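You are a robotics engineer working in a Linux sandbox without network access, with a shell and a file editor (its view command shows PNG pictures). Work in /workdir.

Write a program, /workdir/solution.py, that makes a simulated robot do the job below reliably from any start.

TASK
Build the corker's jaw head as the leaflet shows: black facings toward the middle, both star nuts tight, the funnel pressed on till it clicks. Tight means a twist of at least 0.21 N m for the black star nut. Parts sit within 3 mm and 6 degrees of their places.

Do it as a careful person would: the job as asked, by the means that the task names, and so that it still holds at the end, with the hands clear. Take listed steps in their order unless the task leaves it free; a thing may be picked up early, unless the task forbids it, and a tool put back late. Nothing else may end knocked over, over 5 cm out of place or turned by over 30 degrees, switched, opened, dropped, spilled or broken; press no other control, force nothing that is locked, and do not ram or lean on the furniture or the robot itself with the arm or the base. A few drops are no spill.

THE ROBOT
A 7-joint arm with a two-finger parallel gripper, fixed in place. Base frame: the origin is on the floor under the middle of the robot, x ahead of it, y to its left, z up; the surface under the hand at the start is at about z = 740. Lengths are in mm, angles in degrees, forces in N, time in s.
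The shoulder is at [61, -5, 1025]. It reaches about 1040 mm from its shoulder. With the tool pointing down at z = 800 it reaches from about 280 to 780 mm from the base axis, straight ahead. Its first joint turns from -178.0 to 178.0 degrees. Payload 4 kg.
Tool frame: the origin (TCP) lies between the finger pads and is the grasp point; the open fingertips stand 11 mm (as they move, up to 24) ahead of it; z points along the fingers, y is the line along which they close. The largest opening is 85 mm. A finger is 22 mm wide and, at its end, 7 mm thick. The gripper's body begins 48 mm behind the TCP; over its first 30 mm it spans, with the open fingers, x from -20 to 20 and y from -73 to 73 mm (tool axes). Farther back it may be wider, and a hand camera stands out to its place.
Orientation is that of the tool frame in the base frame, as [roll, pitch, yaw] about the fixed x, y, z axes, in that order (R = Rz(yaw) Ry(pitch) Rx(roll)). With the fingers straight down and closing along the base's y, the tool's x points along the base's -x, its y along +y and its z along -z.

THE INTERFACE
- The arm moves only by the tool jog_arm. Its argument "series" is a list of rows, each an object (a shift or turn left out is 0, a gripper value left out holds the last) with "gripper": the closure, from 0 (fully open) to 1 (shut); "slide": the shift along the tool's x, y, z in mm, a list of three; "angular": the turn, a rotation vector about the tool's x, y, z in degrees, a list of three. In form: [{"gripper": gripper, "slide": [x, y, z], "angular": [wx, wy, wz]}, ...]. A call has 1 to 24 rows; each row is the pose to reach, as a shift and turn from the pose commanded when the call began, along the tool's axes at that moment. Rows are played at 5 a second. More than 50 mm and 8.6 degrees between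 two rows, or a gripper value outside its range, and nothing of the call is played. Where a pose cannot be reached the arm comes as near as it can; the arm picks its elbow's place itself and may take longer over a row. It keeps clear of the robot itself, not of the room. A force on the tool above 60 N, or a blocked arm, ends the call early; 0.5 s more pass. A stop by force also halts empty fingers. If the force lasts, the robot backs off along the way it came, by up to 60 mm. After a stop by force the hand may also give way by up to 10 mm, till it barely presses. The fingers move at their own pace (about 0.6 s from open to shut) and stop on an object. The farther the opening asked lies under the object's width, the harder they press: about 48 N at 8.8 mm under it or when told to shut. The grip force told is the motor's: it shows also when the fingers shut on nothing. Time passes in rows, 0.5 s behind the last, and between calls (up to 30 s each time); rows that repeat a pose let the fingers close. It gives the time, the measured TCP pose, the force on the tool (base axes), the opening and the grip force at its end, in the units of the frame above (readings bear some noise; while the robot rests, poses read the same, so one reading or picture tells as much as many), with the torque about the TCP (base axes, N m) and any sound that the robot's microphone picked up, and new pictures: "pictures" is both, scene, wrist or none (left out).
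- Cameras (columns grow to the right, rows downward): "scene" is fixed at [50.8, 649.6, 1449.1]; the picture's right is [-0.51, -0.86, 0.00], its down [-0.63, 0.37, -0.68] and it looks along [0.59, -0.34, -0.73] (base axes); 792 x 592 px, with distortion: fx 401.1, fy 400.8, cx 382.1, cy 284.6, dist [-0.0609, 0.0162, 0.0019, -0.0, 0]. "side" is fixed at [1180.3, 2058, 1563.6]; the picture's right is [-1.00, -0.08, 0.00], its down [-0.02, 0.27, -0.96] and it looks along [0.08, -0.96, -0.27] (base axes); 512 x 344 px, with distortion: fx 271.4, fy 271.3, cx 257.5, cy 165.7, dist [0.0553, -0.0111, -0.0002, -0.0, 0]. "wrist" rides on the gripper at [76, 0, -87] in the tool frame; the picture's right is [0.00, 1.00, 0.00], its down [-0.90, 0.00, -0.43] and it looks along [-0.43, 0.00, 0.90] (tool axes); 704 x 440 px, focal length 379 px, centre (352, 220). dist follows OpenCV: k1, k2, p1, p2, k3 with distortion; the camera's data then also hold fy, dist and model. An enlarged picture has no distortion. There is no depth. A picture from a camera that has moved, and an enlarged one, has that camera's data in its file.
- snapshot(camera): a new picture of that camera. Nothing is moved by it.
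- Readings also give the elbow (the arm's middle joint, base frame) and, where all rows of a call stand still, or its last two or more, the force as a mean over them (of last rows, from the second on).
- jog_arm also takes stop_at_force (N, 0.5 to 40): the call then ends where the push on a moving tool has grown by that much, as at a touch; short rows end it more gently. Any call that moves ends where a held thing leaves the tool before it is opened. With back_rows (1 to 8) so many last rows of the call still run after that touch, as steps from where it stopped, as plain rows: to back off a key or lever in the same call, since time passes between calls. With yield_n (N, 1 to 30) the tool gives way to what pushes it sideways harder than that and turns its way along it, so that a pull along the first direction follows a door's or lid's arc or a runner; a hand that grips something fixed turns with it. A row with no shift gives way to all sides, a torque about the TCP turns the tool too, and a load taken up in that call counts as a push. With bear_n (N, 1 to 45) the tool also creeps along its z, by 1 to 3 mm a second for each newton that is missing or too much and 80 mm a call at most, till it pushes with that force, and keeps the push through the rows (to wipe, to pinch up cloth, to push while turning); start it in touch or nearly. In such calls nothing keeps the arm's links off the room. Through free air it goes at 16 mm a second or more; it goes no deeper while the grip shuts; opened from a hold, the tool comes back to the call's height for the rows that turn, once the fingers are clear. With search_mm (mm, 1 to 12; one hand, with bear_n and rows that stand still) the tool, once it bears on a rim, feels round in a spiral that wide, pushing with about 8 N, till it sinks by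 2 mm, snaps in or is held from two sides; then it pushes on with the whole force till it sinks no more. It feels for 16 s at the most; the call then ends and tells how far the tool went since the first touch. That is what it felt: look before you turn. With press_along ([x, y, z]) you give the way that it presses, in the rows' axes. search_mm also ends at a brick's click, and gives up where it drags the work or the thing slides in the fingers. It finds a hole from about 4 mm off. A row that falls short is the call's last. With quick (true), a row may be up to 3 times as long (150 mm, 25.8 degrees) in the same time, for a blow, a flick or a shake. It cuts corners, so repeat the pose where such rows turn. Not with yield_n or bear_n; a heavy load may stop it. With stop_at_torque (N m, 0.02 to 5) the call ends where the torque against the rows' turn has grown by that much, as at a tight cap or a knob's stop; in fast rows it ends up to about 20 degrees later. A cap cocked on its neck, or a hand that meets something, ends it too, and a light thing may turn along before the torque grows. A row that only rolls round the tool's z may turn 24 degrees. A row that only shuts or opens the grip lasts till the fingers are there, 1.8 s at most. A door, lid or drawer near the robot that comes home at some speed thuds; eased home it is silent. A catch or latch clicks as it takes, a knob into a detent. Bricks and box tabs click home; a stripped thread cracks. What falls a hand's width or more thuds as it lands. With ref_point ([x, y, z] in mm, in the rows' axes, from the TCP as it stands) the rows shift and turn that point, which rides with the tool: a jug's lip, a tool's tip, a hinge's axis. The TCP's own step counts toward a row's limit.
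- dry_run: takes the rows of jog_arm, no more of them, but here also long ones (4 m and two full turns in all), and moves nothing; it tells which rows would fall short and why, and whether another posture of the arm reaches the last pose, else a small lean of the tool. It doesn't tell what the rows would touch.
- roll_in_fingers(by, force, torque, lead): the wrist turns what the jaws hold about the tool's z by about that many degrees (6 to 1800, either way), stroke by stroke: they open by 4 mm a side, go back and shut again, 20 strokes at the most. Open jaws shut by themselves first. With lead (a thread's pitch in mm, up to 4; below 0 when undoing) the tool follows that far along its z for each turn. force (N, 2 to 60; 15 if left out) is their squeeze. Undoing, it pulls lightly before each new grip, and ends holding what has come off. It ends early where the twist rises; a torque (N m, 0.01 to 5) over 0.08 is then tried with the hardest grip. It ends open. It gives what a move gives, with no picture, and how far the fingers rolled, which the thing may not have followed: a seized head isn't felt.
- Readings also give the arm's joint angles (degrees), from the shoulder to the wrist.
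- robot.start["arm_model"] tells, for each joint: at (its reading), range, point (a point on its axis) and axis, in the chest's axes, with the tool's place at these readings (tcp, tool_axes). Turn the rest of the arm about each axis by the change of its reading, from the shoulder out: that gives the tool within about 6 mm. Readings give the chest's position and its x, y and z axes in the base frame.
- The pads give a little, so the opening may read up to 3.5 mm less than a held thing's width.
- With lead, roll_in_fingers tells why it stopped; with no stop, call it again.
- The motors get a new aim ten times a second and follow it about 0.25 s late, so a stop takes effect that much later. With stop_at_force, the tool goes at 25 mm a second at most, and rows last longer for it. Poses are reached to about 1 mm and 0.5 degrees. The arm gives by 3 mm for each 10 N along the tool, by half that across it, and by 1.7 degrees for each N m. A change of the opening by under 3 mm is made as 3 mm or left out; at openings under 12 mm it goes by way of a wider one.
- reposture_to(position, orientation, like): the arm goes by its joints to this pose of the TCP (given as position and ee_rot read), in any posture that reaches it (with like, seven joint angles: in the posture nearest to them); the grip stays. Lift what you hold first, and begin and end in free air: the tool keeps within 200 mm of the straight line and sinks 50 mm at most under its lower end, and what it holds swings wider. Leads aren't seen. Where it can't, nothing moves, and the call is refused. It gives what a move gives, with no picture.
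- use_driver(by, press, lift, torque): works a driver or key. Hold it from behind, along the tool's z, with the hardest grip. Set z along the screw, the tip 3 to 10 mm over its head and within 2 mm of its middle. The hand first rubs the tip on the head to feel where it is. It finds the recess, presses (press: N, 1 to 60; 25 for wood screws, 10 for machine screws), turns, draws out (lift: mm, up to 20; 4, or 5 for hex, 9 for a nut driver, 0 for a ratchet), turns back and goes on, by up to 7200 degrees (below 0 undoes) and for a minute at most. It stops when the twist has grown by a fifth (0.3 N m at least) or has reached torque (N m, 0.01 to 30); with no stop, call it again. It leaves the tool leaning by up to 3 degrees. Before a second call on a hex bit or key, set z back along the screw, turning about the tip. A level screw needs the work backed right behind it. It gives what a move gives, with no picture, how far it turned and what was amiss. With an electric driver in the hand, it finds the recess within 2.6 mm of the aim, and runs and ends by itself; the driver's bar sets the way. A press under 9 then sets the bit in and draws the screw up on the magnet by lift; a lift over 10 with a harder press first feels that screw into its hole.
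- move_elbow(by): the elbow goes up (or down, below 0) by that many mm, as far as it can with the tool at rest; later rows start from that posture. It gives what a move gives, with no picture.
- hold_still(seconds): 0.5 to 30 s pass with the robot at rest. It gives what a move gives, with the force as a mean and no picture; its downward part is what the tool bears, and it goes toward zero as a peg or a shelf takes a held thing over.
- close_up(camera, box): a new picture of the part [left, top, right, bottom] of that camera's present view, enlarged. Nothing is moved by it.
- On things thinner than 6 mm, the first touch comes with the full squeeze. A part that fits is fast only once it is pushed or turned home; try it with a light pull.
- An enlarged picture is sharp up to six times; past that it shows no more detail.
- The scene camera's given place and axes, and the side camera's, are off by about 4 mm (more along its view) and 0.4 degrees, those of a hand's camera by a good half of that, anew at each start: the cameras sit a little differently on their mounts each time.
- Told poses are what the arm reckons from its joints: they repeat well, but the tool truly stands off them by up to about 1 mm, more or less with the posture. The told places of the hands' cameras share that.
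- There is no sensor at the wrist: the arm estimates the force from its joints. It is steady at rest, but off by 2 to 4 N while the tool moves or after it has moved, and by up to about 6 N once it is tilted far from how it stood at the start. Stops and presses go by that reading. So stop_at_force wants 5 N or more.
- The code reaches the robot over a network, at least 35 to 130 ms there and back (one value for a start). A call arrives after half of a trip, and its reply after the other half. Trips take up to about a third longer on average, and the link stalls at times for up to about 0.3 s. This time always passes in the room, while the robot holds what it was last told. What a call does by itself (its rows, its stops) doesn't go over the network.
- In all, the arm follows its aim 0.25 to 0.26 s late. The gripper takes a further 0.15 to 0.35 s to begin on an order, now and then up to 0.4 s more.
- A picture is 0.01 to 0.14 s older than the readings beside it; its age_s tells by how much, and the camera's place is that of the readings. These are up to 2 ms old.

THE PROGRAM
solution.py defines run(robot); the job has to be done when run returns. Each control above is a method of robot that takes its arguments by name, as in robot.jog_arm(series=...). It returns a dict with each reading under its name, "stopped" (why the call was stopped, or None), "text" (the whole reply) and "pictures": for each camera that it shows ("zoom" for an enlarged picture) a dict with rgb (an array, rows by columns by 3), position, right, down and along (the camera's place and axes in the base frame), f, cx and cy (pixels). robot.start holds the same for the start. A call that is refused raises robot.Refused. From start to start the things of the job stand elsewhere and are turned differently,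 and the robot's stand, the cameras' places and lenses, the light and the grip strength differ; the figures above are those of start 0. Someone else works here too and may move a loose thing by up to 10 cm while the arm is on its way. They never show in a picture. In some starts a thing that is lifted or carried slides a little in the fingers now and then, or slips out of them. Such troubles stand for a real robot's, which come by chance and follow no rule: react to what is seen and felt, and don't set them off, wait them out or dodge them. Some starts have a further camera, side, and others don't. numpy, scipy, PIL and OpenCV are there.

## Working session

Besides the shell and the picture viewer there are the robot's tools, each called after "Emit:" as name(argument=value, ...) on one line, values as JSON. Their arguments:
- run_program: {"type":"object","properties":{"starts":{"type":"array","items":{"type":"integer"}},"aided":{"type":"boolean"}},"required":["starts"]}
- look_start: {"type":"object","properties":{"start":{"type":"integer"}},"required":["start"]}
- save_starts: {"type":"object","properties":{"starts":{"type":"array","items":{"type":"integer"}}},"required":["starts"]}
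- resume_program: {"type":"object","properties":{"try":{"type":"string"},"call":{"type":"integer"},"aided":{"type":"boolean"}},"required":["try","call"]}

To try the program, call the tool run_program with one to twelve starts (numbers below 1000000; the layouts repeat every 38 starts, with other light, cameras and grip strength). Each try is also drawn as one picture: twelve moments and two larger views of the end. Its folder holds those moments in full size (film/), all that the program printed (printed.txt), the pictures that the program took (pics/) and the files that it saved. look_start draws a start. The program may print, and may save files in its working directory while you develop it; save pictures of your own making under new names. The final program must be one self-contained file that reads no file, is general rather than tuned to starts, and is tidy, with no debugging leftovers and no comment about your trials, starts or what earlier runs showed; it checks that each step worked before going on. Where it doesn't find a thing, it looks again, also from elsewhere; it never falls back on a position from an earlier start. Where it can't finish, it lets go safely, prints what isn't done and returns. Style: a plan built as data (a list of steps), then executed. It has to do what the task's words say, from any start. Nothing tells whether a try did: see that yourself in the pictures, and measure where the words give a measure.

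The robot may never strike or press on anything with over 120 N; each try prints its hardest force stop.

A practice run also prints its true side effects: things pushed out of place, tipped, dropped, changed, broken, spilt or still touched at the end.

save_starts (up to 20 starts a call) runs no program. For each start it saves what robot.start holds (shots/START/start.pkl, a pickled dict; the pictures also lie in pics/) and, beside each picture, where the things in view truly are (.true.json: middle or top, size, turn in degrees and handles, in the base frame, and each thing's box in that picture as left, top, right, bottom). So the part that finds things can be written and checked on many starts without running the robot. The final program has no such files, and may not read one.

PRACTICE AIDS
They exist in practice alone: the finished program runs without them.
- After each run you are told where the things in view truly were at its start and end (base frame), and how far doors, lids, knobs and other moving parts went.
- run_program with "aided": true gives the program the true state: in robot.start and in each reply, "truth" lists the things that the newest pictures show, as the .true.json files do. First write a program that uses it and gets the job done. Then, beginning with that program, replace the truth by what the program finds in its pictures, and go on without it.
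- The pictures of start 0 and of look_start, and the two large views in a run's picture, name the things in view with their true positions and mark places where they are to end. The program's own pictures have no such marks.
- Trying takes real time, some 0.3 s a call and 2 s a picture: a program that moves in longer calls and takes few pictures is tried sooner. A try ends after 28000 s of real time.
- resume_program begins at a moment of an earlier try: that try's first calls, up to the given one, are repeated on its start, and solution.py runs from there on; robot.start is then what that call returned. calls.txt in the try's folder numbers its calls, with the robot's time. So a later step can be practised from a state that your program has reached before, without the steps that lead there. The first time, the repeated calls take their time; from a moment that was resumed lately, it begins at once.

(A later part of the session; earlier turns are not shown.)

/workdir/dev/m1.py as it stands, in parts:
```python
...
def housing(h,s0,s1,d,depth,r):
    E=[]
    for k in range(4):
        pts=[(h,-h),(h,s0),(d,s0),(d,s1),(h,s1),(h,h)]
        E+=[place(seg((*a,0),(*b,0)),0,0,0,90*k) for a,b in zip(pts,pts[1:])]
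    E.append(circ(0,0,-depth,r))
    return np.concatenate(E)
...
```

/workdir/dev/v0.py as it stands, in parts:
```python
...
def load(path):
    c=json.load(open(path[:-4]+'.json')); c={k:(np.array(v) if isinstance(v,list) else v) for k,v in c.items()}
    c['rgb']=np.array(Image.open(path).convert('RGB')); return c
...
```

Emit:
run_program(starts=[0,1,2,3,4,5,6,7,9,11,12,15], aided=true)

```text
start 0: the program ran to its end; ended at 100 s after 60 calls; force stops 0; side effects: none; picture: runs/008_start0/film.png
truly, at the start (base frame, mm): outlet bush middle [704.0, 241.0, 746.0], turned 126.0 degrees; brass corker jaw middle [503.0, 332.0, 755.0], turned 124.0 degrees; red jaw spring middle [735.0, -326.0, 754.0], turned 149.0 degrees; brass corker jaw middle [395.0, 180.0, 755.0], turned -136.0 degrees; red jaw spring middle [722.0, -198.0, 754.0], turned 32.0 degrees; brass corker jaw middle [433.0, 107.0, 755.0], turned 76.0 degrees; red jaw spring middle [599.0, -175.0, 754.0], turned -77.0 degrees; brass corker jaw middle [684.0, 340.0, 755.0], turned 39.0 degrees; red jaw spring middle [479.0, 39.0, 754.0], turned 42.0 degrees; jaw cover middle [658.0, -251.0, 756.0], turned -90.0 degrees; black star nut middle [420.0, 17.0, 748.0], turned 64.0 degrees; black star nut middle [397.0, -156.0, 748.0], turned -119.0 degrees; cork guide funnel middle [719.0, 97.0, 757.0], turned -28.0 degrees; jaw housing middle [570.0, 0.0, 776.0], turned -90.0 degrees; plate rest middle [658.0, -251.0, 746.0], turned -90.0 degrees; leaflet middle [890.0, 30.0, 873.0], turned -93.0 degrees
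truly, at the end (base frame, mm): outlet bush middle [704.0, 241.0, 746.0], turned 126.0 degrees; brass corker jaw middle [503.0, 332.0, 755.0], turned 124.0 degrees; red jaw spring middle [735.0, -326.0, 754.0], turned 149.0 degrees; brass corker jaw middle [395.0, 180.0, 755.0], turned -136.0 degrees; brass corker jaw middle [433.0, 107.0, 755.0], turned 76.0 degrees; red jaw spring middle [599.0, -175.0, 754.0], turned -77.0 degrees; brass corker jaw middle [684.0, 340.0, 755.0], turned 39.0 degrees; red jaw spring middle [479.0, 39.0, 754.0], turned 42.0 degrees; jaw cover middle [658.0, -251.0, 756.0], turned -90.0 degrees; black star nut middle [420.0, 17.0, 748.0], turned 64.0 degrees; black star nut middle [397.0, -156.0, 748.0], turned -119.0 degrees; cork guide funnel middle [719.0, 97.0, 757.0], turned -28.0 degrees; jaw housing middle [570.0, 0.0, 776.0], turned -90.0 degrees; plate rest middle [658.0, -251.0, 746.0], turned -90.0 degrees; leaflet middle [890.0, 30.0, 873.0], turned -93.0 degrees
450 -25 [-1.3 -0.3 -0.4] [-19.2, -5.0, 11.0, 113.5, -0.7, 56.4, 5.5] None
450 5 [-0.4 -1.   0.2] [-2.9, -5.3, -8.1, 113.5, -0.4, 56.7, -0.3] None
450 40 [-0.5  0.   0.2] [15.9, -2.8, -30.2, 111.0, 0.5, 56.4, -6.4] None
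720 38 [ 0.7 -0.4 -0.1] [29.2, 35.7, -25.4, 61.7, 18.3, 71.1, -14.5] None
700 8 [-0.4  1.6 -0.4] [-1.6, 29.7, -18.5, 70.4, 11.3, 66.6, -8.6] None
720 -22 [ 0.  -0.1  0.4] [-29.7, 32.2, -9.7, 65.0, 5.4, 68.1, -1.3] None
1 1
[[ 0.2 -0.8 -0.6 -0.5 -0.6 -0.6 -0.7 -0.6 -0.7 -0.6  0.1  0.2]
 [-0.6 -0.1 -0.2 -0.1 -0.1 -0.2  0.2 -0.1  0.1 -0.2 -0.4 -0.5]
 [ 0.4  0.4  0.5  0.4  0.2  0.1  0.2 -0.2  0.  -0.2 -0.4 -0.2]
 [ 0.   0.   0.   0.   0.   0.   0.   0.   0.   0.   0.   0. ]
 [-0.3 -0.3 -0.3 -0.3 -0.3 -0.3 -0.3 -0.3 -0.3 -0.3 -0.3 -0.3]
 [-0.1 -0.1 -0.1 -0.1 -0.1 -0.1 -0.1 -0.1 -0.1 -0.1 -0.1 -0.1]]
3 1
[[ 0.2 -0.3 -0.2  0.   0.   0.1  0.1  0.1  0.1  0.3  0.2  0.2]
 [ 0.4 -0.6  0.3  0.3  0.4 -0.   0.3  0.4  0.3  0.3  0.2  0.3]
 [ 0.  -0.2  0.   0.2  0.3 -0.1 -0.1  0.3  0.  -0.2  0.6 -0.1]
 [ 0.   0.   0.   0.   0.   0.   0.   0.   0.   0.   0.   0. ]
 [-0.3 -0.2 -0.2 -0.3 -0.3 -0.3 -0.2 -0.3 -0.3 -0.3 -0.3 -0.3]
 [-0.1 -0.1 -0.1 -0.1 -0.1 -0.1 -0.1 -0.1 -0.1 -0.1 -0.1 -0.1]]
3 6
[[-0.3 -0.6 -0.6  0.   0.   0.3 -0.4 -0.2 -0.4 -0.2 -0.4 -0.1]
 [ 0.2  0.2  0.2  0.2  0.2  0.   0.  -0.1 -0.1 -0.1 -0.3 -0.2]
 [ 0.1 -0.2 -0.3  0.2  0.  -0.1 -0.3  0.9  0.4  0.3  0.   0.5]
 [ 0.   0.   0.   0.   0.   0.   0.   0.   0.   0.   0.   0. ]
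 [-0.3 -0.3 -0.3 -0.3 -0.3 -0.3 -0.2 -0.3 -0.3 -0.3 -0.3 -0.3]
 [-0.1 -0.1 -0.1 -0.1 -0.1 -0.1 -0.1 -0.1 -0.1 -0.1 -0.1 -0.1]]
10 10
[[ 0.   0.4  0.3  0.2 -0.6  0.1 -0.3 -0.1  0.1 -0.3 -0.1 -0.2]
 [ 0.2  0.4 -0.2  0.2 -0.   0.  -0.2  0.1  0.4  0.3  0.3  0.4]
 [ 0.1 -0.1  0.1 -0.4 -0.2  0.3  0.2  0.6  0.2 -0.3  0.4 -0.2]
 [ 0.   0.   0.   0.   0.   0.   0.   0.   0.   0.   0.   0. ]
 [-0.1 -0.1 -0.1 -0.1 -0.1 -0.1 -0.1 -0.1 -0.1 -0.1 -0.1 -0.1]
 [-0.1 -0.1 -0.1 -0.1 -0.1 -0.1 -0.1 -0.1 -0.1 -0.1 -0.1 -0.1]]

start 1: the program ran to its end; ended at 19 s after 8 calls; force stops 0; side effects: none; picture: runs/008_start1/film.png
truly, at the start (base frame, mm): outlet bush middle [754.0, 163.0, 746.0], turned -85.0 degrees; brass corker jaw middle [519.0, 180.0, 755.0], turned 106.0 degrees; red jaw spring middle [432.0, 96.0, 754.0], turned 118.0 degrees; brass corker jaw middle [616.0, 285.0, 755.0], turned 34.0 degrees; red jaw spring middle [513.0, -68.0, 754.0], turned 61.0 degrees; brass corker jaw middle [693.0, 292.0, 755.0], turned -58.0 degrees; red jaw spring middle [473.0, 117.0, 754.0], turned 170.0 degrees; brass corker jaw middle [824.0, 240.0, 755.0], turned 44.0 degrees; red jaw spring middle [650.0, -201.0, 754.0], turned 28.0 degrees; jaw cover middle [738.0, -117.0, 756.0], turned -80.0 degrees; black star nut middle [563.0, -229.0, 748.0], turned -110.0 degrees; black star nut middle [685.0, -251.0, 748.0], turned 93.0 degrees; cork guide funnel middle [757.0, 59.0, 757.0], turned 152.0 degrees; jaw housing middle [620.0, 100.0, 776.0], turned -90.0 degrees; plate rest middle [738.0, -117.0, 746.0], turned -80.0 degrees
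truly, at the end (base frame, mm): outlet bush middle [754.0, 163.0, 746.0], turned -85.0 degrees; brass corker jaw middle [519.0, 180.0, 755.0], turned 106.0 degrees; red jaw spring middle [432.0, 96.0, 754.0], turned 118.0 degrees; brass corker jaw middle [616.0, 285.0, 755.0], turned 34.0 degrees; red jaw spring middle [513.0, -68.0, 754.0], turned 61.0 degrees; brass corker jaw middle [693.0, 292.0, 755.0], turned -58.0 degrees; red jaw spring middle [473.0, 117.0, 754.0], turned 170.0 degrees; brass corker jaw middle [824.0, 240.0, 755.0], turned 44.0 degrees; red jaw spring middle [650.0, -201.0, 754.0], turned 28.0 degrees; jaw cover middle [738.0, -117.0, 756.0], turned -80.0 degrees; black star nut middle [563.0, -229.0, 748.0], turned -110.0 degrees; black star nut middle [685.0, -251.0, 748.0], turned 93.0 degrees; cork guide funnel middle [757.0, 59.0, 757.0], turned 152.0 degrees; plate rest middle [738.0, -117.0, 746.0], turned -80.0 degrees
450 -25 [-0.1  0.2 -0.1] [-13.6, -5.2, 15.8, 113.5, 0.0, 56.4, 4.6] None
450 5 [-0.6 -0.7 -0.1] [2.1, -5.4, -3.2, 113.7, -0.3, 56.6, 0.0] None
450 40 [-1.4 -0.3 -0.1] [20.6, -2.7, -25.8, 110.9, 0.7, 56.8, -6.9] None
720 38 [-1.1  0.1 -0.3] [31.1, 35.0, -21.6, 62.1, 15.6, 70.5, -12.9] None
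700 8 [-0.5  1.6  0.2] [1.7, 28.9, -12.6, 70.9, 7.6, 65.8, -5.9] None
720 -22 [0.  0.8 0.3] [-26.7, 32.0, -4.0, 64.8, 1.6, 68.4, 1.3] None

start 2: the program ran to its end; ended at 19 s after 8 calls; force stops 0; side effects: none; picture: runs/008_start2/film.png
truly, at the start (base frame, mm): outlet bush middle [699.0, 350.0, 746.0], turned 33.0 degrees; brass corker jaw middle [570.0, 305.0, 755.0], turned 159.0 degrees; red jaw spring middle [809.0, 54.0, 754.0], turned 147.0 degrees; brass corker jaw middle [634.0, 224.0, 755.0], turned 171.0 degrees; red jaw spring middle [715.0, -62.0, 754.0], turned -60.0 degrees; brass corker jaw middle [734.0, 58.0, 755.0], turned -120.0 degrees; red jaw spring middle [681.0, -259.0, 754.0], turned -80.0 degrees; brass corker jaw middle [768.0, 180.0, 755.0], turned 124.0 degrees; red jaw spring middle [751.0, -306.0, 754.0], turned -169.0 degrees; jaw cover middle [591.0, -175.0, 756.0], turned -108.0 degrees; black star nut middle [746.0, -13.0, 748.0], turned -155.0 degrees; black star nut middle [695.0, -160.0, 748.0], turned -52.0 degrees; cork guide funnel middle [477.0, 362.0, 757.0], turned 25.0 degrees; jaw housing middle [620.0, 50.0, 776.0], turned -90.0 degrees
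truly, at the end (base frame, mm): outlet bush middle [699.0, 350.0, 746.0], turned 33.0 degrees; brass corker jaw middle [570.0, 305.0, 755.0], turned 159.0 degrees; red jaw spring middle [809.0, 54.0, 754.0], turned 147.0 degrees; brass corker jaw middle [634.0, 224.0, 755.0], turned 171.0 degrees; red jaw spring middle [715.0, -62.0, 754.0], turned -60.0 degrees; brass corker jaw middle [734.0, 58.0, 755.0], turned -120.0 degrees; red jaw spring middle [681.0, -259.0, 754.0], turned -80.0 degrees; brass corker jaw middle [768.0, 180.0, 755.0], turned 124.0 degrees; red jaw spring middle [751.0, -306.0, 754.0], turned -169.0 degrees; jaw cover middle [591.0, -175.0, 756.0], turned -108.0 degrees; black star nut middle [746.0, -13.0, 748.0], turned -155.0 degrees; black star nut middle [695.0, -160.0, 748.0], turned -52.0 degrees; cork guide funnel middle [477.0, 362.0, 757.0], turned 25.0 degrees
450 40 [-0.8  0.8  0.8] [3.4, -2.7, -42.0, 110.4, -0.3, 56.7, -5.4] None
450 5 [0.1 0.8 0.1] [-17.0, -5.1, -20.7, 113.1, -2.6, 56.8, 2.4] None
450 -25 [-0.5  0.3  0.7] [-31.6, -4.3, -0.8, 112.6, -1.9, 57.2, 6.5] None
720 -22 [-0.8  0.1  0.6] [-26.4, 31.8, -3.5, 65.2, 1.7, 68.1, 1.0] None
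700 8 [ 0.5 -1.   0.3] [1.7, 29.0, -12.1, 70.4, 7.4, 66.2, -5.7] None
720 38 [-0.1 -0.3 -0.5] [31.6, 35.1, -20.7, 61.6, 15.1, 70.9, -12.6] None

start 3: the program ran to its end; ended at 16 s after 7 calls; force stops 0; side effects: none; picture: runs/008_start3/film.png
truly, at the start (base frame, mm): outlet bush middle [494.0, 157.0, 746.0], turned 128.0 degrees; brass corker jaw middle [594.0, 568.0, 755.0], turned -150.0 degrees; red jaw spring middle [790.0, -24.0, 754.0], turned 102.0 degrees; brass corker jaw middle [417.0, 267.0, 755.0], turned 172.0 degrees; red jaw spring middle [682.0, 23.0, 754.0], turned -109.0 degrees; brass corker jaw middle [820.0, 116.0, 755.0], turned -126.0 degrees; red jaw spring middle [516.0, 276.0, 754.0], turned -119.0 degrees; brass corker jaw middle [821.0, 486.0, 755.0], turned -173.0 degrees; red jaw spring middle [480.0, -68.0, 754.0], turned -35.0 degrees; jaw cover middle [650.0, -106.0, 756.0], turned -57.0 degrees; black star nut middle [729.0, 118.0, 748.0], turned 123.0 degrees; black star nut middle [699.0, -311.0, 748.0], turned -29.0 degrees; cork guide funnel middle [567.0, 451.0, 757.0], turned 45.0 degrees
truly, at the end (base frame, mm): outlet bush middle [494.0, 157.0, 746.0], turned 128.0 degrees; brass corker jaw middle [594.0, 568.0, 755.0], turned -150.0 degrees; red jaw spring middle [790.0, -24.0, 754.0], turned 102.0 degrees; brass corker jaw middle [417.0, 267.0, 755.0], turned 172.0 degrees; red jaw spring middle [682.0, 23.0, 754.0], turned -109.0 degrees; brass corker jaw middle [820.0, 116.0, 755.0], turned -126.0 degrees; red jaw spring middle [516.0, 276.0, 754.0], turned -119.0 degrees; brass corker jaw middle [821.0, 486.0, 755.0], turned -173.0 degrees; red jaw spring middle [480.0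, -68.0, 754.0], turned -35.0 degrees; jaw cover middle [650.0, -106.0, 756.0], turned -57.0 degrees; black star nut middle [729.0, 118.0, 748.0], turned 123.0 degrees; cork guide funnel middle [567.0, 451.0, 757.0], turned 45.0 degrees; jaw housing middle [620.0, 150.0, 776.0], turned -90.0 degrees
450 40 [-0.2 -0.4  0.1] [78.3, -4.4, 28.5, 112.4, 5.5, 56.9, -12.0] None
450 5 [-0.6  0.   0.2] [65.7, -11.5, 50.3, 115.0, 13.3, 58.0, -15.4] None
450 -25 [-0.9 -0.8 -0.2] [50.9, -18.8, 63.8, 114.3, 22.4, 60.6, -20.0] None
720 -22 [-0.3  0.6 -0.7] [124.9, -42.8, 117.1, 66.4, 42.8, 77.0, -22.1] None
700 8 [0.  0.6 0.5] [154.2, -40.8, 113.2, 72.3, 44.3, 76.0, -28.5] None
720 38 [ 33.9 -94.8   0.4] [175.6, -51.6, 93.0, 71.7, 62.2, 87.5, -39.8] None

start 4: the program ran to its end; ended at 20 s after 8 calls; force stops 0; side effects: none; picture: runs/008_start4/film.png
truly, at the start (base frame, mm): outlet bush middle [472.0, 123.0, 746.0], turned 127.0 degrees; brass corker jaw middle [391.0, 66.0, 755.0], turned 116.0 degrees; red jaw spring middle [463.0, -91.0, 754.0], turned -152.0 degrees; brass corker jaw middle [560.0, 223.0, 755.0], turned 8.0 degrees; brass corker jaw middle [402.0, -41.0, 755.0], turned 17.0 degrees; red jaw spring middle [542.0, -262.0, 754.0], turned -107.0 degrees; brass corker jaw middle [379.0, 230.0, 755.0], turned 101.0 degrees; red jaw spring middle [578.0, -326.0, 754.0], turned -27.0 degrees; jaw cover middle [669.0, -253.0, 756.0], turned -79.0 degrees; black star nut middle [550.0, -187.0, 748.0], turned -115.0 degrees; cork guide funnel middle [653.0, 191.0, 757.0], turned 103.0 degrees; jaw housing middle [570.0, 0.0, 776.0], turned -90.0 degrees
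truly, at the end (base frame, mm): outlet bush middle [472.0, 123.0, 746.0], turned 127.0 degrees; brass corker jaw middle [391.0, 66.0, 755.0], turned 116.0 degrees; red jaw spring middle [463.0, -91.0, 754.0], turned -152.0 degrees; brass corker jaw middle [560.0, 223.0, 755.0], turned 8.0 degrees; brass corker jaw middle [402.0, -41.0, 755.0], turned 17.0 degrees; red jaw spring middle [542.0, -262.0, 754.0], turned -107.0 degrees; brass corker jaw middle [379.0, 230.0, 755.0], turned 101.0 degrees; red jaw spring middle [578.0, -326.0, 754.0], turned -27.0 degrees; jaw cover middle [669.0, -253.0, 756.0], turned -79.0 degrees; black star nut middle [550.0, -187.0, 748.0], turned -115.0 degrees; cork guide funnel middle [653.0, 191.0, 757.0], turned 103.0 degrees
450 40 [0.6 0.2 0.2] [7.3, -2.6, -37.9, 110.5, -0.3, 56.6, -5.4] None
450 5 [-0.5  0.3 -0.3] [-10.1, -5.2, -14.4, 113.4, -1.8, 56.6, 1.5] None
450 -25 [-0.2  0.4 -0.1] [-25.2, -4.5, 5.2, 112.9, -1.3, 56.9, 6.1] None
720 -22 [ 0.4  1.2 -0.6] [-24.2, 32.0, 0.4, 64.7, -1.0, 68.7, 2.8] None
700 8 [-0.4 -0.9  0.5] [3.9, 28.6, -8.4, 70.8, 5.3, 66.0, -4.4] None
720 38 [-0.5 -0.5  0.9] [33.5, 34.1, -16.3, 62.6, 12.1, 69.6, -10.5] None

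start 5: the program ran to its end; ended at 17 s after 7 calls; force stops 0; side effects: none; picture: runs/008_start5/film.png
truly, at the start (base frame, mm): outlet bush middle [707.0, 9.0, 746.0], turned -88.0 degrees; brass corker jaw middle [330.0, 196.0, 755.0], turned -60.0 degrees; red jaw spring middle [406.0, -135.0, 754.0], turned -149.0 degrees; brass corker jaw middle [732.0, 152.0, 755.0], turned -12.0 degrees; red jaw spring middle [511.0, -444.0, 754.0], turned -19.0 degrees; brass corker jaw middle [581.0, 163.0, 755.0], turned 131.0 degrees; red jaw spring middle [632.0, -360.0, 754.0], turned 85.0 degrees; brass corker jaw middle [687.0, 66.0, 755.0], turned 140.0 degrees; red jaw spring middle [448.0, -184.0, 754.0], turned -108.0 degrees; jaw cover middle [695.0, -242.0, 756.0], turned -128.0 degrees; black star nut middle [450.0, -60.0, 748.0], turned 123.0 degrees; black star nut middle [475.0, -374.0, 748.0], turned 103.0 degrees; cork guide funnel middle [436.0, 59.0, 757.0], turned -6.0 degrees; jaw housing middle [570.0, 0.0, 776.0], turned -90.0 degrees
truly, at the end (base frame, mm): outlet bush middle [707.0, 9.0, 746.0], turned -88.0 degrees; brass corker jaw middle [330.0, 196.0, 755.0], turned -60.0 degrees; red jaw spring middle [406.0, -135.0, 754.0], turned -149.0 degrees; brass corker jaw middle [732.0, 152.0, 755.0], turned -12.0 degrees; red jaw spring middle [511.0, -444.0, 754.0], turned -19.0 degrees; brass corker jaw middle [581.0, 163.0, 755.0], turned 131.0 degrees; red jaw spring middle [632.0, -360.0, 754.0], turned 85.0 degrees; brass corker jaw middle [687.0, 66.0, 755.0], turned 140.0 degrees; red jaw spring middle [448.0, -184.0, 754.0], turned -108.0 degrees; jaw cover middle [695.0, -242.0, 756.0], turned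 -128.0 degrees; black star nut middle [450.0, -60.0, 748.0], turned 123.0 degrees; black star nut middle [475.0, -374.0, 748.0], turned 103.0 degrees; cork guide funnel middle [436.0, 59.0, 757.0], turned -6.0 degrees
450 40 [-0.6  0.1 -0.3] [64.7, -3.7, 16.0, 112.2, 3.6, 56.5, -10.2] None
450 5 [ 0.2  0.5 -0.2] [48.0, -8.2, 36.8, 114.8, 7.6, 56.8, -9.1] None
450 -25 [0.1 0.8 0.1] [34.8, -11.3, 55.9, 114.1, 11.7, 57.9, -8.1] None
720 -22 [ 0.3  0.9 -0.6] [0.6, 37.1, 50.3, 66.3, -33.4, 74.5, 23.3] None
700 8 [ 0.  -0.8  0. ] [33.8, 32.2, 45.4, 72.2, -27.1, 70.1, 18.2] None
720 38 [-0.8 -0.4  0.6] [60.5, 35.5, 37.1, 63.8, -23.0, 72.0, 10.7] None

start 6: the program ran to its end; ended at 18 s after 7 calls; force stops 0; side effects: none; picture: runs/008_start6/film.png
truly, at the start (base frame, mm): outlet bush middle [354.0, 373.0, 746.0], turned 117.0 degrees; brass corker jaw middle [769.0, 107.0, 755.0], turned 60.0 degrees; red jaw spring middle [577.0, -293.0, 754.0], turned -20.0 degrees; brass corker jaw middle [764.0, 235.0, 755.0], turned -83.0 degrees; red jaw spring middle [606.0, 257.0, 754.0], turned -101.0 degrees; brass corker jaw middle [415.0, 314.0, 755.0], turned 16.0 degrees; red jaw spring middle [762.0, 32.0, 754.0], turned 147.0 degrees; brass corker jaw middle [746.0, 370.0, 755.0], turned 61.0 degrees; red jaw spring middle [509.0, 158.0, 754.0], turned 28.0 degrees; jaw cover middle [640.0, -178.0, 756.0], turned -90.0 degrees; black star nut middle [556.0, -159.0, 748.0], turned 124.0 degrees; black star nut middle [515.0, -56.0, 748.0], turned 84.0 degrees; cork guide funnel middle [445.0, 162.0, 757.0], turned 81.0 degrees; plate rest middle [640.0, -178.0, 746.0], turned -90.0 degrees
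truly, at the end (base frame, mm): outlet bush middle [354.0, 373.0, 746.0], turned 117.0 degrees; brass corker jaw middle [769.0, 107.0, 755.0], turned 60.0 degrees; red jaw spring middle [577.0, -293.0, 754.0], turned -20.0 degrees; brass corker jaw middle [764.0, 235.0, 755.0], turned -83.0 degrees; red jaw spring middle [606.0, 257.0, 754.0], turned -101.0 degrees; brass corker jaw middle [415.0, 314.0, 755.0], turned 16.0 degrees; red jaw spring middle [762.0, 32.0, 754.0], turned 147.0 degrees; brass corker jaw middle [746.0, 370.0, 755.0], turned 61.0 degrees; red jaw spring middle [509.0, 158.0, 754.0], turned 28.0 degrees; jaw cover middle [640.0, -178.0, 756.0], turned -90.0 degrees; black star nut middle [556.0, -159.0, 748.0], turned 124.0 degrees; black star nut middle [515.0, -56.0, 748.0], turned 84.0 degrees; cork guide funnel middle [445.0, 162.0, 757.0], turned 81.0 degrees; plate rest middle [640.0, -178.0, 746.0], turned -90.0 degrees
450 -25 [ 0.1  0.6 -0.3] [-19.7, -5.0, 10.0, 113.5, -0.5, 56.2, 5.1] None
450 5 [ 0.1  0.7 -0.1] [-3.6, -5.1, -8.7, 113.4, -0.8, 56.7, 0.0] None
450 40 [ 0.7 -0.7 -0.4] [15.1, -2.4, -30.6, 110.7, 0.2, 56.7, -6.0] None
720 38 [ 0.8  0.3 -0.7] [29.2, 35.6, -25.7, 62.1, 18.8, 70.7, -14.8] None
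700 8 [ 0.4  1.4 -0.1] [-1.5, 29.5, -18.4, 70.8, 11.5, 66.0, -8.7] None
720 -22 [ 0.3  0.5 -0.8] [-29.5, 32.1, -9.3, 65.2, 5.1, 67.8, -1.0] None

start 7: the program ran to its end; ended at 18 s after 8 calls; force stops 0; side effects: none; picture: runs/008_start7/film.png
truly, at the start (base frame, mm): outlet bush middle [627.0, 401.0, 746.0], turned -17.0 degrees; brass corker jaw middle [674.0, 277.0, 755.0], turned -77.0 degrees; red jaw spring middle [426.0, 88.0, 754.0], turned 54.0 degrees; brass corker jaw middle [722.0, 173.0, 755.0], turned -79.0 degrees; red jaw spring middle [630.0, -265.0, 754.0], turned 91.0 degrees; brass corker jaw middle [506.0, 380.0, 755.0], turned -17.0 degrees; red jaw spring middle [666.0, -4.0, 754.0], turned 114.0 degrees; brass corker jaw middle [643.0, 525.0, 755.0], turned -122.0 degrees; red jaw spring middle [375.0, -264.0, 754.0], turned -30.0 degrees; jaw cover middle [636.0, -141.0, 756.0], turned -113.0 degrees; black star nut middle [370.0, -48.0, 748.0], turned 163.0 degrees; black star nut middle [422.0, -276.0, 748.0], turned 124.0 degrees; cork guide funnel middle [356.0, 477.0, 757.0], turned 89.0 degrees; plate rest middle [636.0, -141.0, 746.0], turned -113.0 degrees; jaw housing middle [570.0, 150.0, 776.0], turned -90.0 degrees
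truly, at the end (base frame, mm): outlet bush middle [627.0, 401.0, 746.0], turned -17.0 degrees; brass corker jaw middle [674.0, 277.0, 755.0], turned -77.0 degrees; red jaw spring middle [426.0, 88.0, 754.0], turned 54.0 degrees; brass corker jaw middle [722.0, 173.0, 755.0], turned -79.0 degrees; red jaw spring middle [630.0, -265.0, 754.0], turned 91.0 degrees; brass corker jaw middle [506.0, 380.0, 755.0], turned -17.0 degrees; red jaw spring middle [666.0, -4.0, 754.0], turned 114.0 degrees; brass corker jaw middle [643.0, 525.0, 755.0], turned -122.0 degrees; red jaw spring middle [375.0, -264.0, 754.0], turned -30.0 degrees; jaw cover middle [636.0, -141.0, 756.0], turned -113.0 degrees; black star nut middle [370.0, -48.0, 748.0], turned 163.0 degrees; black star nut middle [422.0, -276.0, 748.0], turned 124.0 degrees; cork guide funnel middle [356.0, 477.0, 757.0], turned 89.0 degrees; plate rest middle [636.0, -141.0, 746.0], turned -113.0 degrees; white stock carton middle [970.0, -270.0, 790.0], turned -88.0 degrees
450 -25 [-0.4 -0.1 -0.1] [-14.4, -5.2, 15.0, 113.4, 0.1, 56.5, 4.3] None
450 5 [-0.3 -1.2  0.1] [1.3, -5.3, -4.0, 113.5, -0.2, 56.8, -0.3] None
450 40 [-0.6 -0.6 -0.2] [19.9, -2.7, -26.2, 110.9, 0.4, 56.6, -6.2] None
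720 38 [ 0.3 -0.2  0.2] [30.8, 35.1, -22.0, 61.8, 15.8, 70.7, -13.0] None
700 8 [-0.3  1.5 -0.1] [1.4, 29.0, -13.0, 70.6, 8.0, 66.1, -6.2] None
720 -22 [-1.   0.9 -0.5] [-27.1, 31.8, -4.6, 65.2, 1.9, 68.1, 1.0] None

start 9: the program ran to its end; ended at 21 s after 8 calls; force stops 0; side effects: none; picture: runs/008_start9/film.png
truly, at the start (base frame, mm): outlet bush middle [721.0, 70.0, 746.0], turned 19.0 degrees; brass corker jaw middle [336.0, 222.0, 755.0], turned 132.0 degrees; red jaw spring middle [450.0, 137.0, 754.0], turned -152.0 degrees; brass corker jaw middle [638.0, 354.0, 755.0], turned -133.0 degrees; red jaw spring middle [672.0, 66.0, 754.0], turned -128.0 degrees; brass corker jaw middle [722.0, 366.0, 755.0], turned 31.0 degrees; red jaw spring middle [742.0, 227.0, 754.0], turned 99.0 degrees; brass corker jaw middle [555.0, 298.0, 755.0], turned -161.0 degrees; red jaw spring middle [653.0, -39.0, 754.0], turned -50.0 degrees; jaw cover middle [629.0, -165.0, 756.0], turned -89.0 degrees; black star nut middle [717.0, -85.0, 748.0], turned 70.0 degrees; black star nut middle [438.0, 65.0, 748.0], turned 122.0 degrees; cork guide funnel middle [445.0, 364.0, 757.0], turned -93.0 degrees; jaw housing middle [570.0, 100.0, 776.0], turned -90.0 degrees; leaflet middle [889.0, 130.0, 873.0], turned -90.0 degrees; plate rest middle [629.0, -165.0, 746.0], turned -89.0 degrees
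truly, at the end (base frame, mm): outlet bush middle [721.0, 70.0, 746.0], turned 19.0 degrees; brass corker jaw middle [336.0, 222.0, 755.0], turned 132.0 degrees; red jaw spring middle [450.0, 137.0, 754.0], turned -152.0 degrees; brass corker jaw middle [638.0, 354.0, 755.0], turned -133.0 degrees; red jaw spring middle [672.0, 66.0, 754.0], turned -128.0 degrees; brass corker jaw middle [722.0, 366.0, 755.0], turned 31.0 degrees; red jaw spring middle [742.0, 227.0, 754.0], turned 99.0 degrees; brass corker jaw middle [555.0, 298.0, 755.0], turned -161.0 degrees; red jaw spring middle [653.0, -39.0, 754.0], turned -50.0 degrees; jaw cover middle [629.0, -165.0, 756.0], turned -89.0 degrees; black star nut middle [438.0, 65.0, 748.0], turned 122.0 degrees; cork guide funnel middle [445.0, 364.0, 757.0], turned -93.0 degrees; jaw housing middle [570.0, 100.0, 776.0], turned -90.0 degrees
450 40 [ 0.7  0.2 -0.4] [23.2, -2.5, -23.5, 110.9, 1.3, 56.5, -7.4] None
450 5 [0.  0.7 0. ] [4.4, -5.3, -1.3, 113.6, 0.0, 56.7, -0.8] None
450 -25 [-0.3  0.  -0.1] [-11.6, -5.2, 17.7, 113.4, 0.3, 56.6, 4.1] None
720 -22 [0.3 0.2 0.8] [-15.7, 32.0, 16.6, 65.4, -11.3, 69.0, 9.4] None
700 8 [ 0.4 -1.   0.5] [12.3, 28.2, 6.3, 71.0, -3.5, 65.9, 1.7] None
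720 38 [-0.2 -0.7 -0.4] [40.0, 33.3, -3.6, 62.6, 3.7, 69.4, -5.8] None

start 11: the program ran to its end; ended at 17 s after 7 calls; force stops 0; side effects: none; picture: runs/008_start11/film.png
truly, at the start (base frame, mm): outlet bush middle [674.0, 526.0, 746.0], turned 165.0 degrees; brass corker jaw middle [434.0, 457.0, 755.0], turned 130.0 degrees; red jaw spring middle [471.0, 203.0, 754.0], turned -49.0 degrees; brass corker jaw middle [603.0, 407.0, 755.0], turned -118.0 degrees; red jaw spring middle [681.0, 210.0, 754.0], turned 144.0 degrees; brass corker jaw middle [603.0, 515.0, 755.0], turned -25.0 degrees; red jaw spring middle [733.0, -127.0, 754.0], turned -38.0 degrees; brass corker jaw middle [645.0, 303.0, 755.0], turned -126.0 degrees; red jaw spring middle [695.0, 109.0, 754.0], turned -149.0 degrees; jaw cover middle [659.0, -98.0, 756.0], turned -94.0 degrees; black star nut middle [494.0, -55.0, 748.0], turned 11.0 degrees; black star nut middle [436.0, -279.0, 748.0], turned 175.0 degrees; cork guide funnel middle [687.0, 383.0, 757.0], turned -177.0 degrees; jaw housing middle [570.0, 150.0, 776.0], turned -90.0 degrees
truly, at the end (base frame, mm): outlet bush middle [674.0, 526.0, 746.0], turned 165.0 degrees; brass corker jaw middle [434.0, 457.0, 755.0], turned 130.0 degrees; red jaw spring middle [471.0, 203.0, 754.0], turned -49.0 degrees; brass corker jaw middle [603.0, 407.0, 755.0], turned -118.0 degrees; red jaw spring middle [681.0, 210.0, 754.0], turned 144.0 degrees; brass corker jaw middle [603.0, 515.0, 755.0], turned -25.0 degrees; brass corker jaw middle [645.0, 303.0, 755.0], turned -126.0 degrees; red jaw spring middle [695.0, 109.0, 754.0], turned -149.0 degrees; jaw cover middle [659.0, -98.0,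 756.0], turned -94.0 degrees; black star nut middle [494.0, -55.0, 748.0], turned 11.0 degrees; black star nut middle [436.0, -279.0, 748.0], turned 175.0 degrees; cork guide funnel middle [687.0, 383.0, 757.0], turned -177.0 degrees; jaw housing middle [570.0, 150.0, 776.0], turned -90.0 degrees
450 40 [-0.4 -0.2 -0.2] [61.6, -3.7, 13.1, 112.2, 3.5, 56.3, -9.8] None
450 5 [ 0.  -0.4  0.1] [44.7, -7.7, 34.3, 114.5, 6.7, 57.1, -8.1] None
450 -25 [0.6 1.1 0.5] [31.2, -10.5, 53.2, 114.1, 10.4, 57.4, -6.8] None
720 -22 [0.  0.1 0. ] [0.4, 37.2, 50.3, 65.9, -33.4, 74.8, 22.8] None
700 8 [-0.3 -1.3  1.2] [33.0, 31.8, 43.5, 72.0, -25.7, 69.8, 17.3] None
720 38 [-0.1 -0.6 -0.8] [59.2, 35.2, 34.6, 63.8, -21.4, 71.5, 9.9] None

start 12: the program ran to its end; ended at 17 s after 7 calls; force stops 0; side effects: none; picture: runs/008_start12/film.png
truly, at the start (base frame, mm): outlet bush middle [676.0, 29.0, 746.0], turned -135.0 degrees; brass corker jaw middle [595.0, 338.0, 755.0], turned -52.0 degrees; red jaw spring middle [672.0, 107.0, 754.0], turned -145.0 degrees; brass corker jaw middle [762.0, 200.0, 755.0], turned 165.0 degrees; red jaw spring middle [529.0, -360.0, 754.0], turned -160.0 degrees; brass corker jaw middle [702.0, -42.0, 755.0], turned 69.0 degrees; red jaw spring middle [438.0, -276.0, 754.0], turned -29.0 degrees; brass corker jaw middle [544.0, 237.0, 755.0], turned 160.0 degrees; red jaw spring middle [755.0, 47.0, 754.0], turned 147.0 degrees; jaw cover middle [620.0, -281.0, 756.0], turned -73.0 degrees; black star nut middle [460.0, 50.0, 748.0], turned 143.0 degrees; black star nut middle [704.0, -216.0, 748.0], turned -92.0 degrees; cork guide funnel middle [328.0, 170.0, 757.0], turned -24.0 degrees; plate rest middle [620.0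, -281.0, 746.0], turned -73.0 degrees; jaw housing middle [570.0, 0.0, 776.0], turned -90.0 degrees
truly, at the end (base frame, mm): outlet bush middle [676.0, 29.0, 746.0], turned -135.0 degrees; brass corker jaw middle [595.0, 338.0, 755.0], turned -52.0 degrees; red jaw spring middle [672.0, 107.0, 754.0], turned -145.0 degrees; brass corker jaw middle [762.0, 200.0, 755.0], turned 165.0 degrees; red jaw spring middle [529.0, -360.0, 754.0], turned -160.0 degrees; brass corker jaw middle [702.0, -42.0, 755.0], turned 69.0 degrees; red jaw spring middle [438.0, -276.0, 754.0], turned -29.0 degrees; brass corker jaw middle [544.0, 237.0, 755.0], turned 160.0 degrees; red jaw spring middle [755.0, 47.0, 754.0], turned 147.0 degrees; jaw cover middle [620.0, -281.0, 756.0], turned -73.0 degrees; black star nut middle [460.0, 50.0, 748.0], turned 143.0 degrees; black star nut middle [704.0, -216.0, 748.0], turned -92.0 degrees; cork guide funnel middle [328.0, 170.0, 757.0], turned -24.0 degrees; plate rest middle [620.0, -281.0, 746.0], turned -73.0 degrees; jaw housing middle [570.0, 0.0, 776.0], turned -90.0 degrees; leaflet middle [936.0, -21.0, 873.0], turned -85.0 degrees
450 -25 [ 0.2  0.2 -0.4] [-34.5, -4.4, -3.4, 112.9, -2.2, 56.6, 7.1] None
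450 5 [ 0.  -0.5 -0.3] [-17.6, -5.2, -20.9, 113.1, -2.7, 56.7, 2.9] None
450 40 [-0.5 -0.3  0.7] [-2.3, -2.9, -46.8, 110.3, -1.1, 56.8, -4.0] None
720 38 [ 0.1 -0.9 -0.6] [22.6, 38.4, -40.3, 61.9, 28.6, 73.0, -19.9] None
700 8 [-0.6  1.3  0.1] [-10.2, 32.4, -34.8, 69.8, 21.7, 68.6, -15.3] None
720 -22 [-0.2  0.7 -0.5] [-38.4, 34.5, -26.7, 64.2, 16.3, 69.7, -8.0] None

start 15: the program ran to its end; ended at 16 s after 7 calls; force stops 0; side effects: none; picture: runs/008_start15/film.png
truly, at the start (base frame, mm): outlet bush middle [523.0, 149.0, 746.0], turned 101.0 degrees; brass corker jaw middle [482.0, 387.0, 755.0], turned -96.0 degrees; red jaw spring middle [586.0, -72.0, 754.0], turned 66.0 degrees; brass corker jaw middle [764.0, 407.0, 755.0], turned 100.0 degrees; red jaw spring middle [752.0, 11.0, 754.0], turned 158.0 degrees; brass corker jaw middle [477.0, 245.0, 755.0], turned -119.0 degrees; red jaw spring middle [418.0, 9.0, 754.0], turned 59.0 degrees; brass corker jaw middle [664.0, 369.0, 755.0], turned 175.0 degrees; red jaw spring middle [506.0, 85.0, 754.0], turned -175.0 degrees; jaw cover middle [698.0, -264.0, 756.0], turned -72.0 degrees; black star nut middle [434.0, 67.0, 748.0], turned 144.0 degrees; cork guide funnel middle [772.0, 129.0, 757.0], turned -75.0 degrees; jaw housing middle [620.0, 50.0, 776.0], turned -90.0 degrees
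truly, at the end (base frame, mm): outlet bush middle [523.0, 149.0, 746.0], turned 101.0 degrees; brass corker jaw middle [482.0, 387.0, 755.0], turned -96.0 degrees; brass corker jaw middle [764.0, 407.0, 755.0], turned 100.0 degrees; red jaw spring middle [752.0, 11.0, 754.0], turned 158.0 degrees; brass corker jaw middle [477.0, 245.0, 755.0], turned -119.0 degrees; red jaw spring middle [418.0, 9.0, 754.0], turned 59.0 degrees; brass corker jaw middle [664.0, 369.0, 755.0], turned 175.0 degrees; red jaw spring middle [506.0, 85.0, 754.0], turned -175.0 degrees; jaw cover middle [698.0, -264.0, 756.0], turned -72.0 degrees; black star nut middle [434.0, 67.0, 748.0], turned 144.0 degrees; black star nut middle [453.0, -70.0, 748.0], turned -70.0 degrees; cork guide funnel middle [772.0, 129.0, 757.0], turned -75.0 degrees
450 40 [ 0.  -0.1 -0.2] [64.5, -4.0, 15.8, 112.5, 3.8, 56.0, -10.2] None
450 5 [-0.5 -0.9 -0.5] [48.2, -8.3, 37.3, 114.8, 7.5, 57.0, -8.7] None
450 -25 [ 0.4 -0.2  0.2] [36.1, -11.7, 56.9, 114.1, 12.4, 57.8, -8.8] None
720 -22 [-0.4 -0.8 -0.8] [0.8, 37.7, 51.8, 66.0, -34.7, 75.3, 23.8] None
700 8 [ 0.5  0.1 -0.1] [34.7, 32.7, 46.7, 72.0, -27.7, 70.5, 18.3] None
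720 38 [ 0.9 -1.6  0.2] [60.6, 35.7, 38.2, 63.9, -24.4, 72.2, 11.6] None
```

```bash
cd /workdir
ls runs/008_start0 runs/008_start0/pics | tr '\n' ' '; cat > dev/d1.py <<'EOF'
from v0 import *
import glob,sys
def seg_table(c):
    L=np.log(cv2.GaussianBlur(c['rgb'].astype('f4'),(0,0),1.2)+12)
    gx=cv2.Sobel(L,cv2.CV_32F,1,0)/8; gy=cv2.Sobel(L,cv2.CV_32F,0,1)/8
    g=np.sqrt((gx**2+gy**2).mean(2))
    edge=(g>0.022).astype('u1')
    edge=cv2.morphologyEx(edge,cv2.MORPH_CLOSE,np.ones((3,3)))
    n,lab,st,_=cv2.connectedComponentsWithStats(1-edge,connectivity=4)
    k=1+np.argmax(st[1:,4])
    return lab==k,g
ims=[]
for s in sys.argv[1:]:
    fs=sorted(glob.glob(f'/workdir/runs/008_start{s}/pics/*wrist.png'))[1:]
    for f in (fs[1],fs[3],fs[4],fs[5]):
        c=load(f); t,g=seg_table(c); im=c['rgb'].copy(); im[t]=im[t]*0.6+[0,0,100]; ims.append(cv2.resize(im,(440,275),interpolation=cv2.INTER_AREA)); print(np.median(g).round(4),end=' ')
Image.fromarray(np.concatenate([np.concatenate(ims[i:i+4],1) for i in range(0,len(ims),4)])).save('/workdir/pics/m.png')
EOF
cd dev; python3 d1.py 0 2 6 12
```

```text
runs/008_start0: calls.txt film film.png pics printed.txt solution.py truth.json  runs/008_start0/pics: 000_scene.json 000_scene.png 000_side.json 000_side.png 000_wrist.json 000_wrist.png 004_wrist.json 004_wrist.png 005_wrist.json 005_wrist.png 006_wrist.json 006_wrist.png 008_wrist.json 008_wrist.png 009_wrist.json 009_wrist.png 011_wrist.json 011_wrist.png 0.0063 0.0057 0.0066 0.0059 0.0079 0.0073 0.0082 0.0071 0.0043 0.0039 0.0045 0.0039 0.0062 0.0056 0.0066 0.0058 
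```

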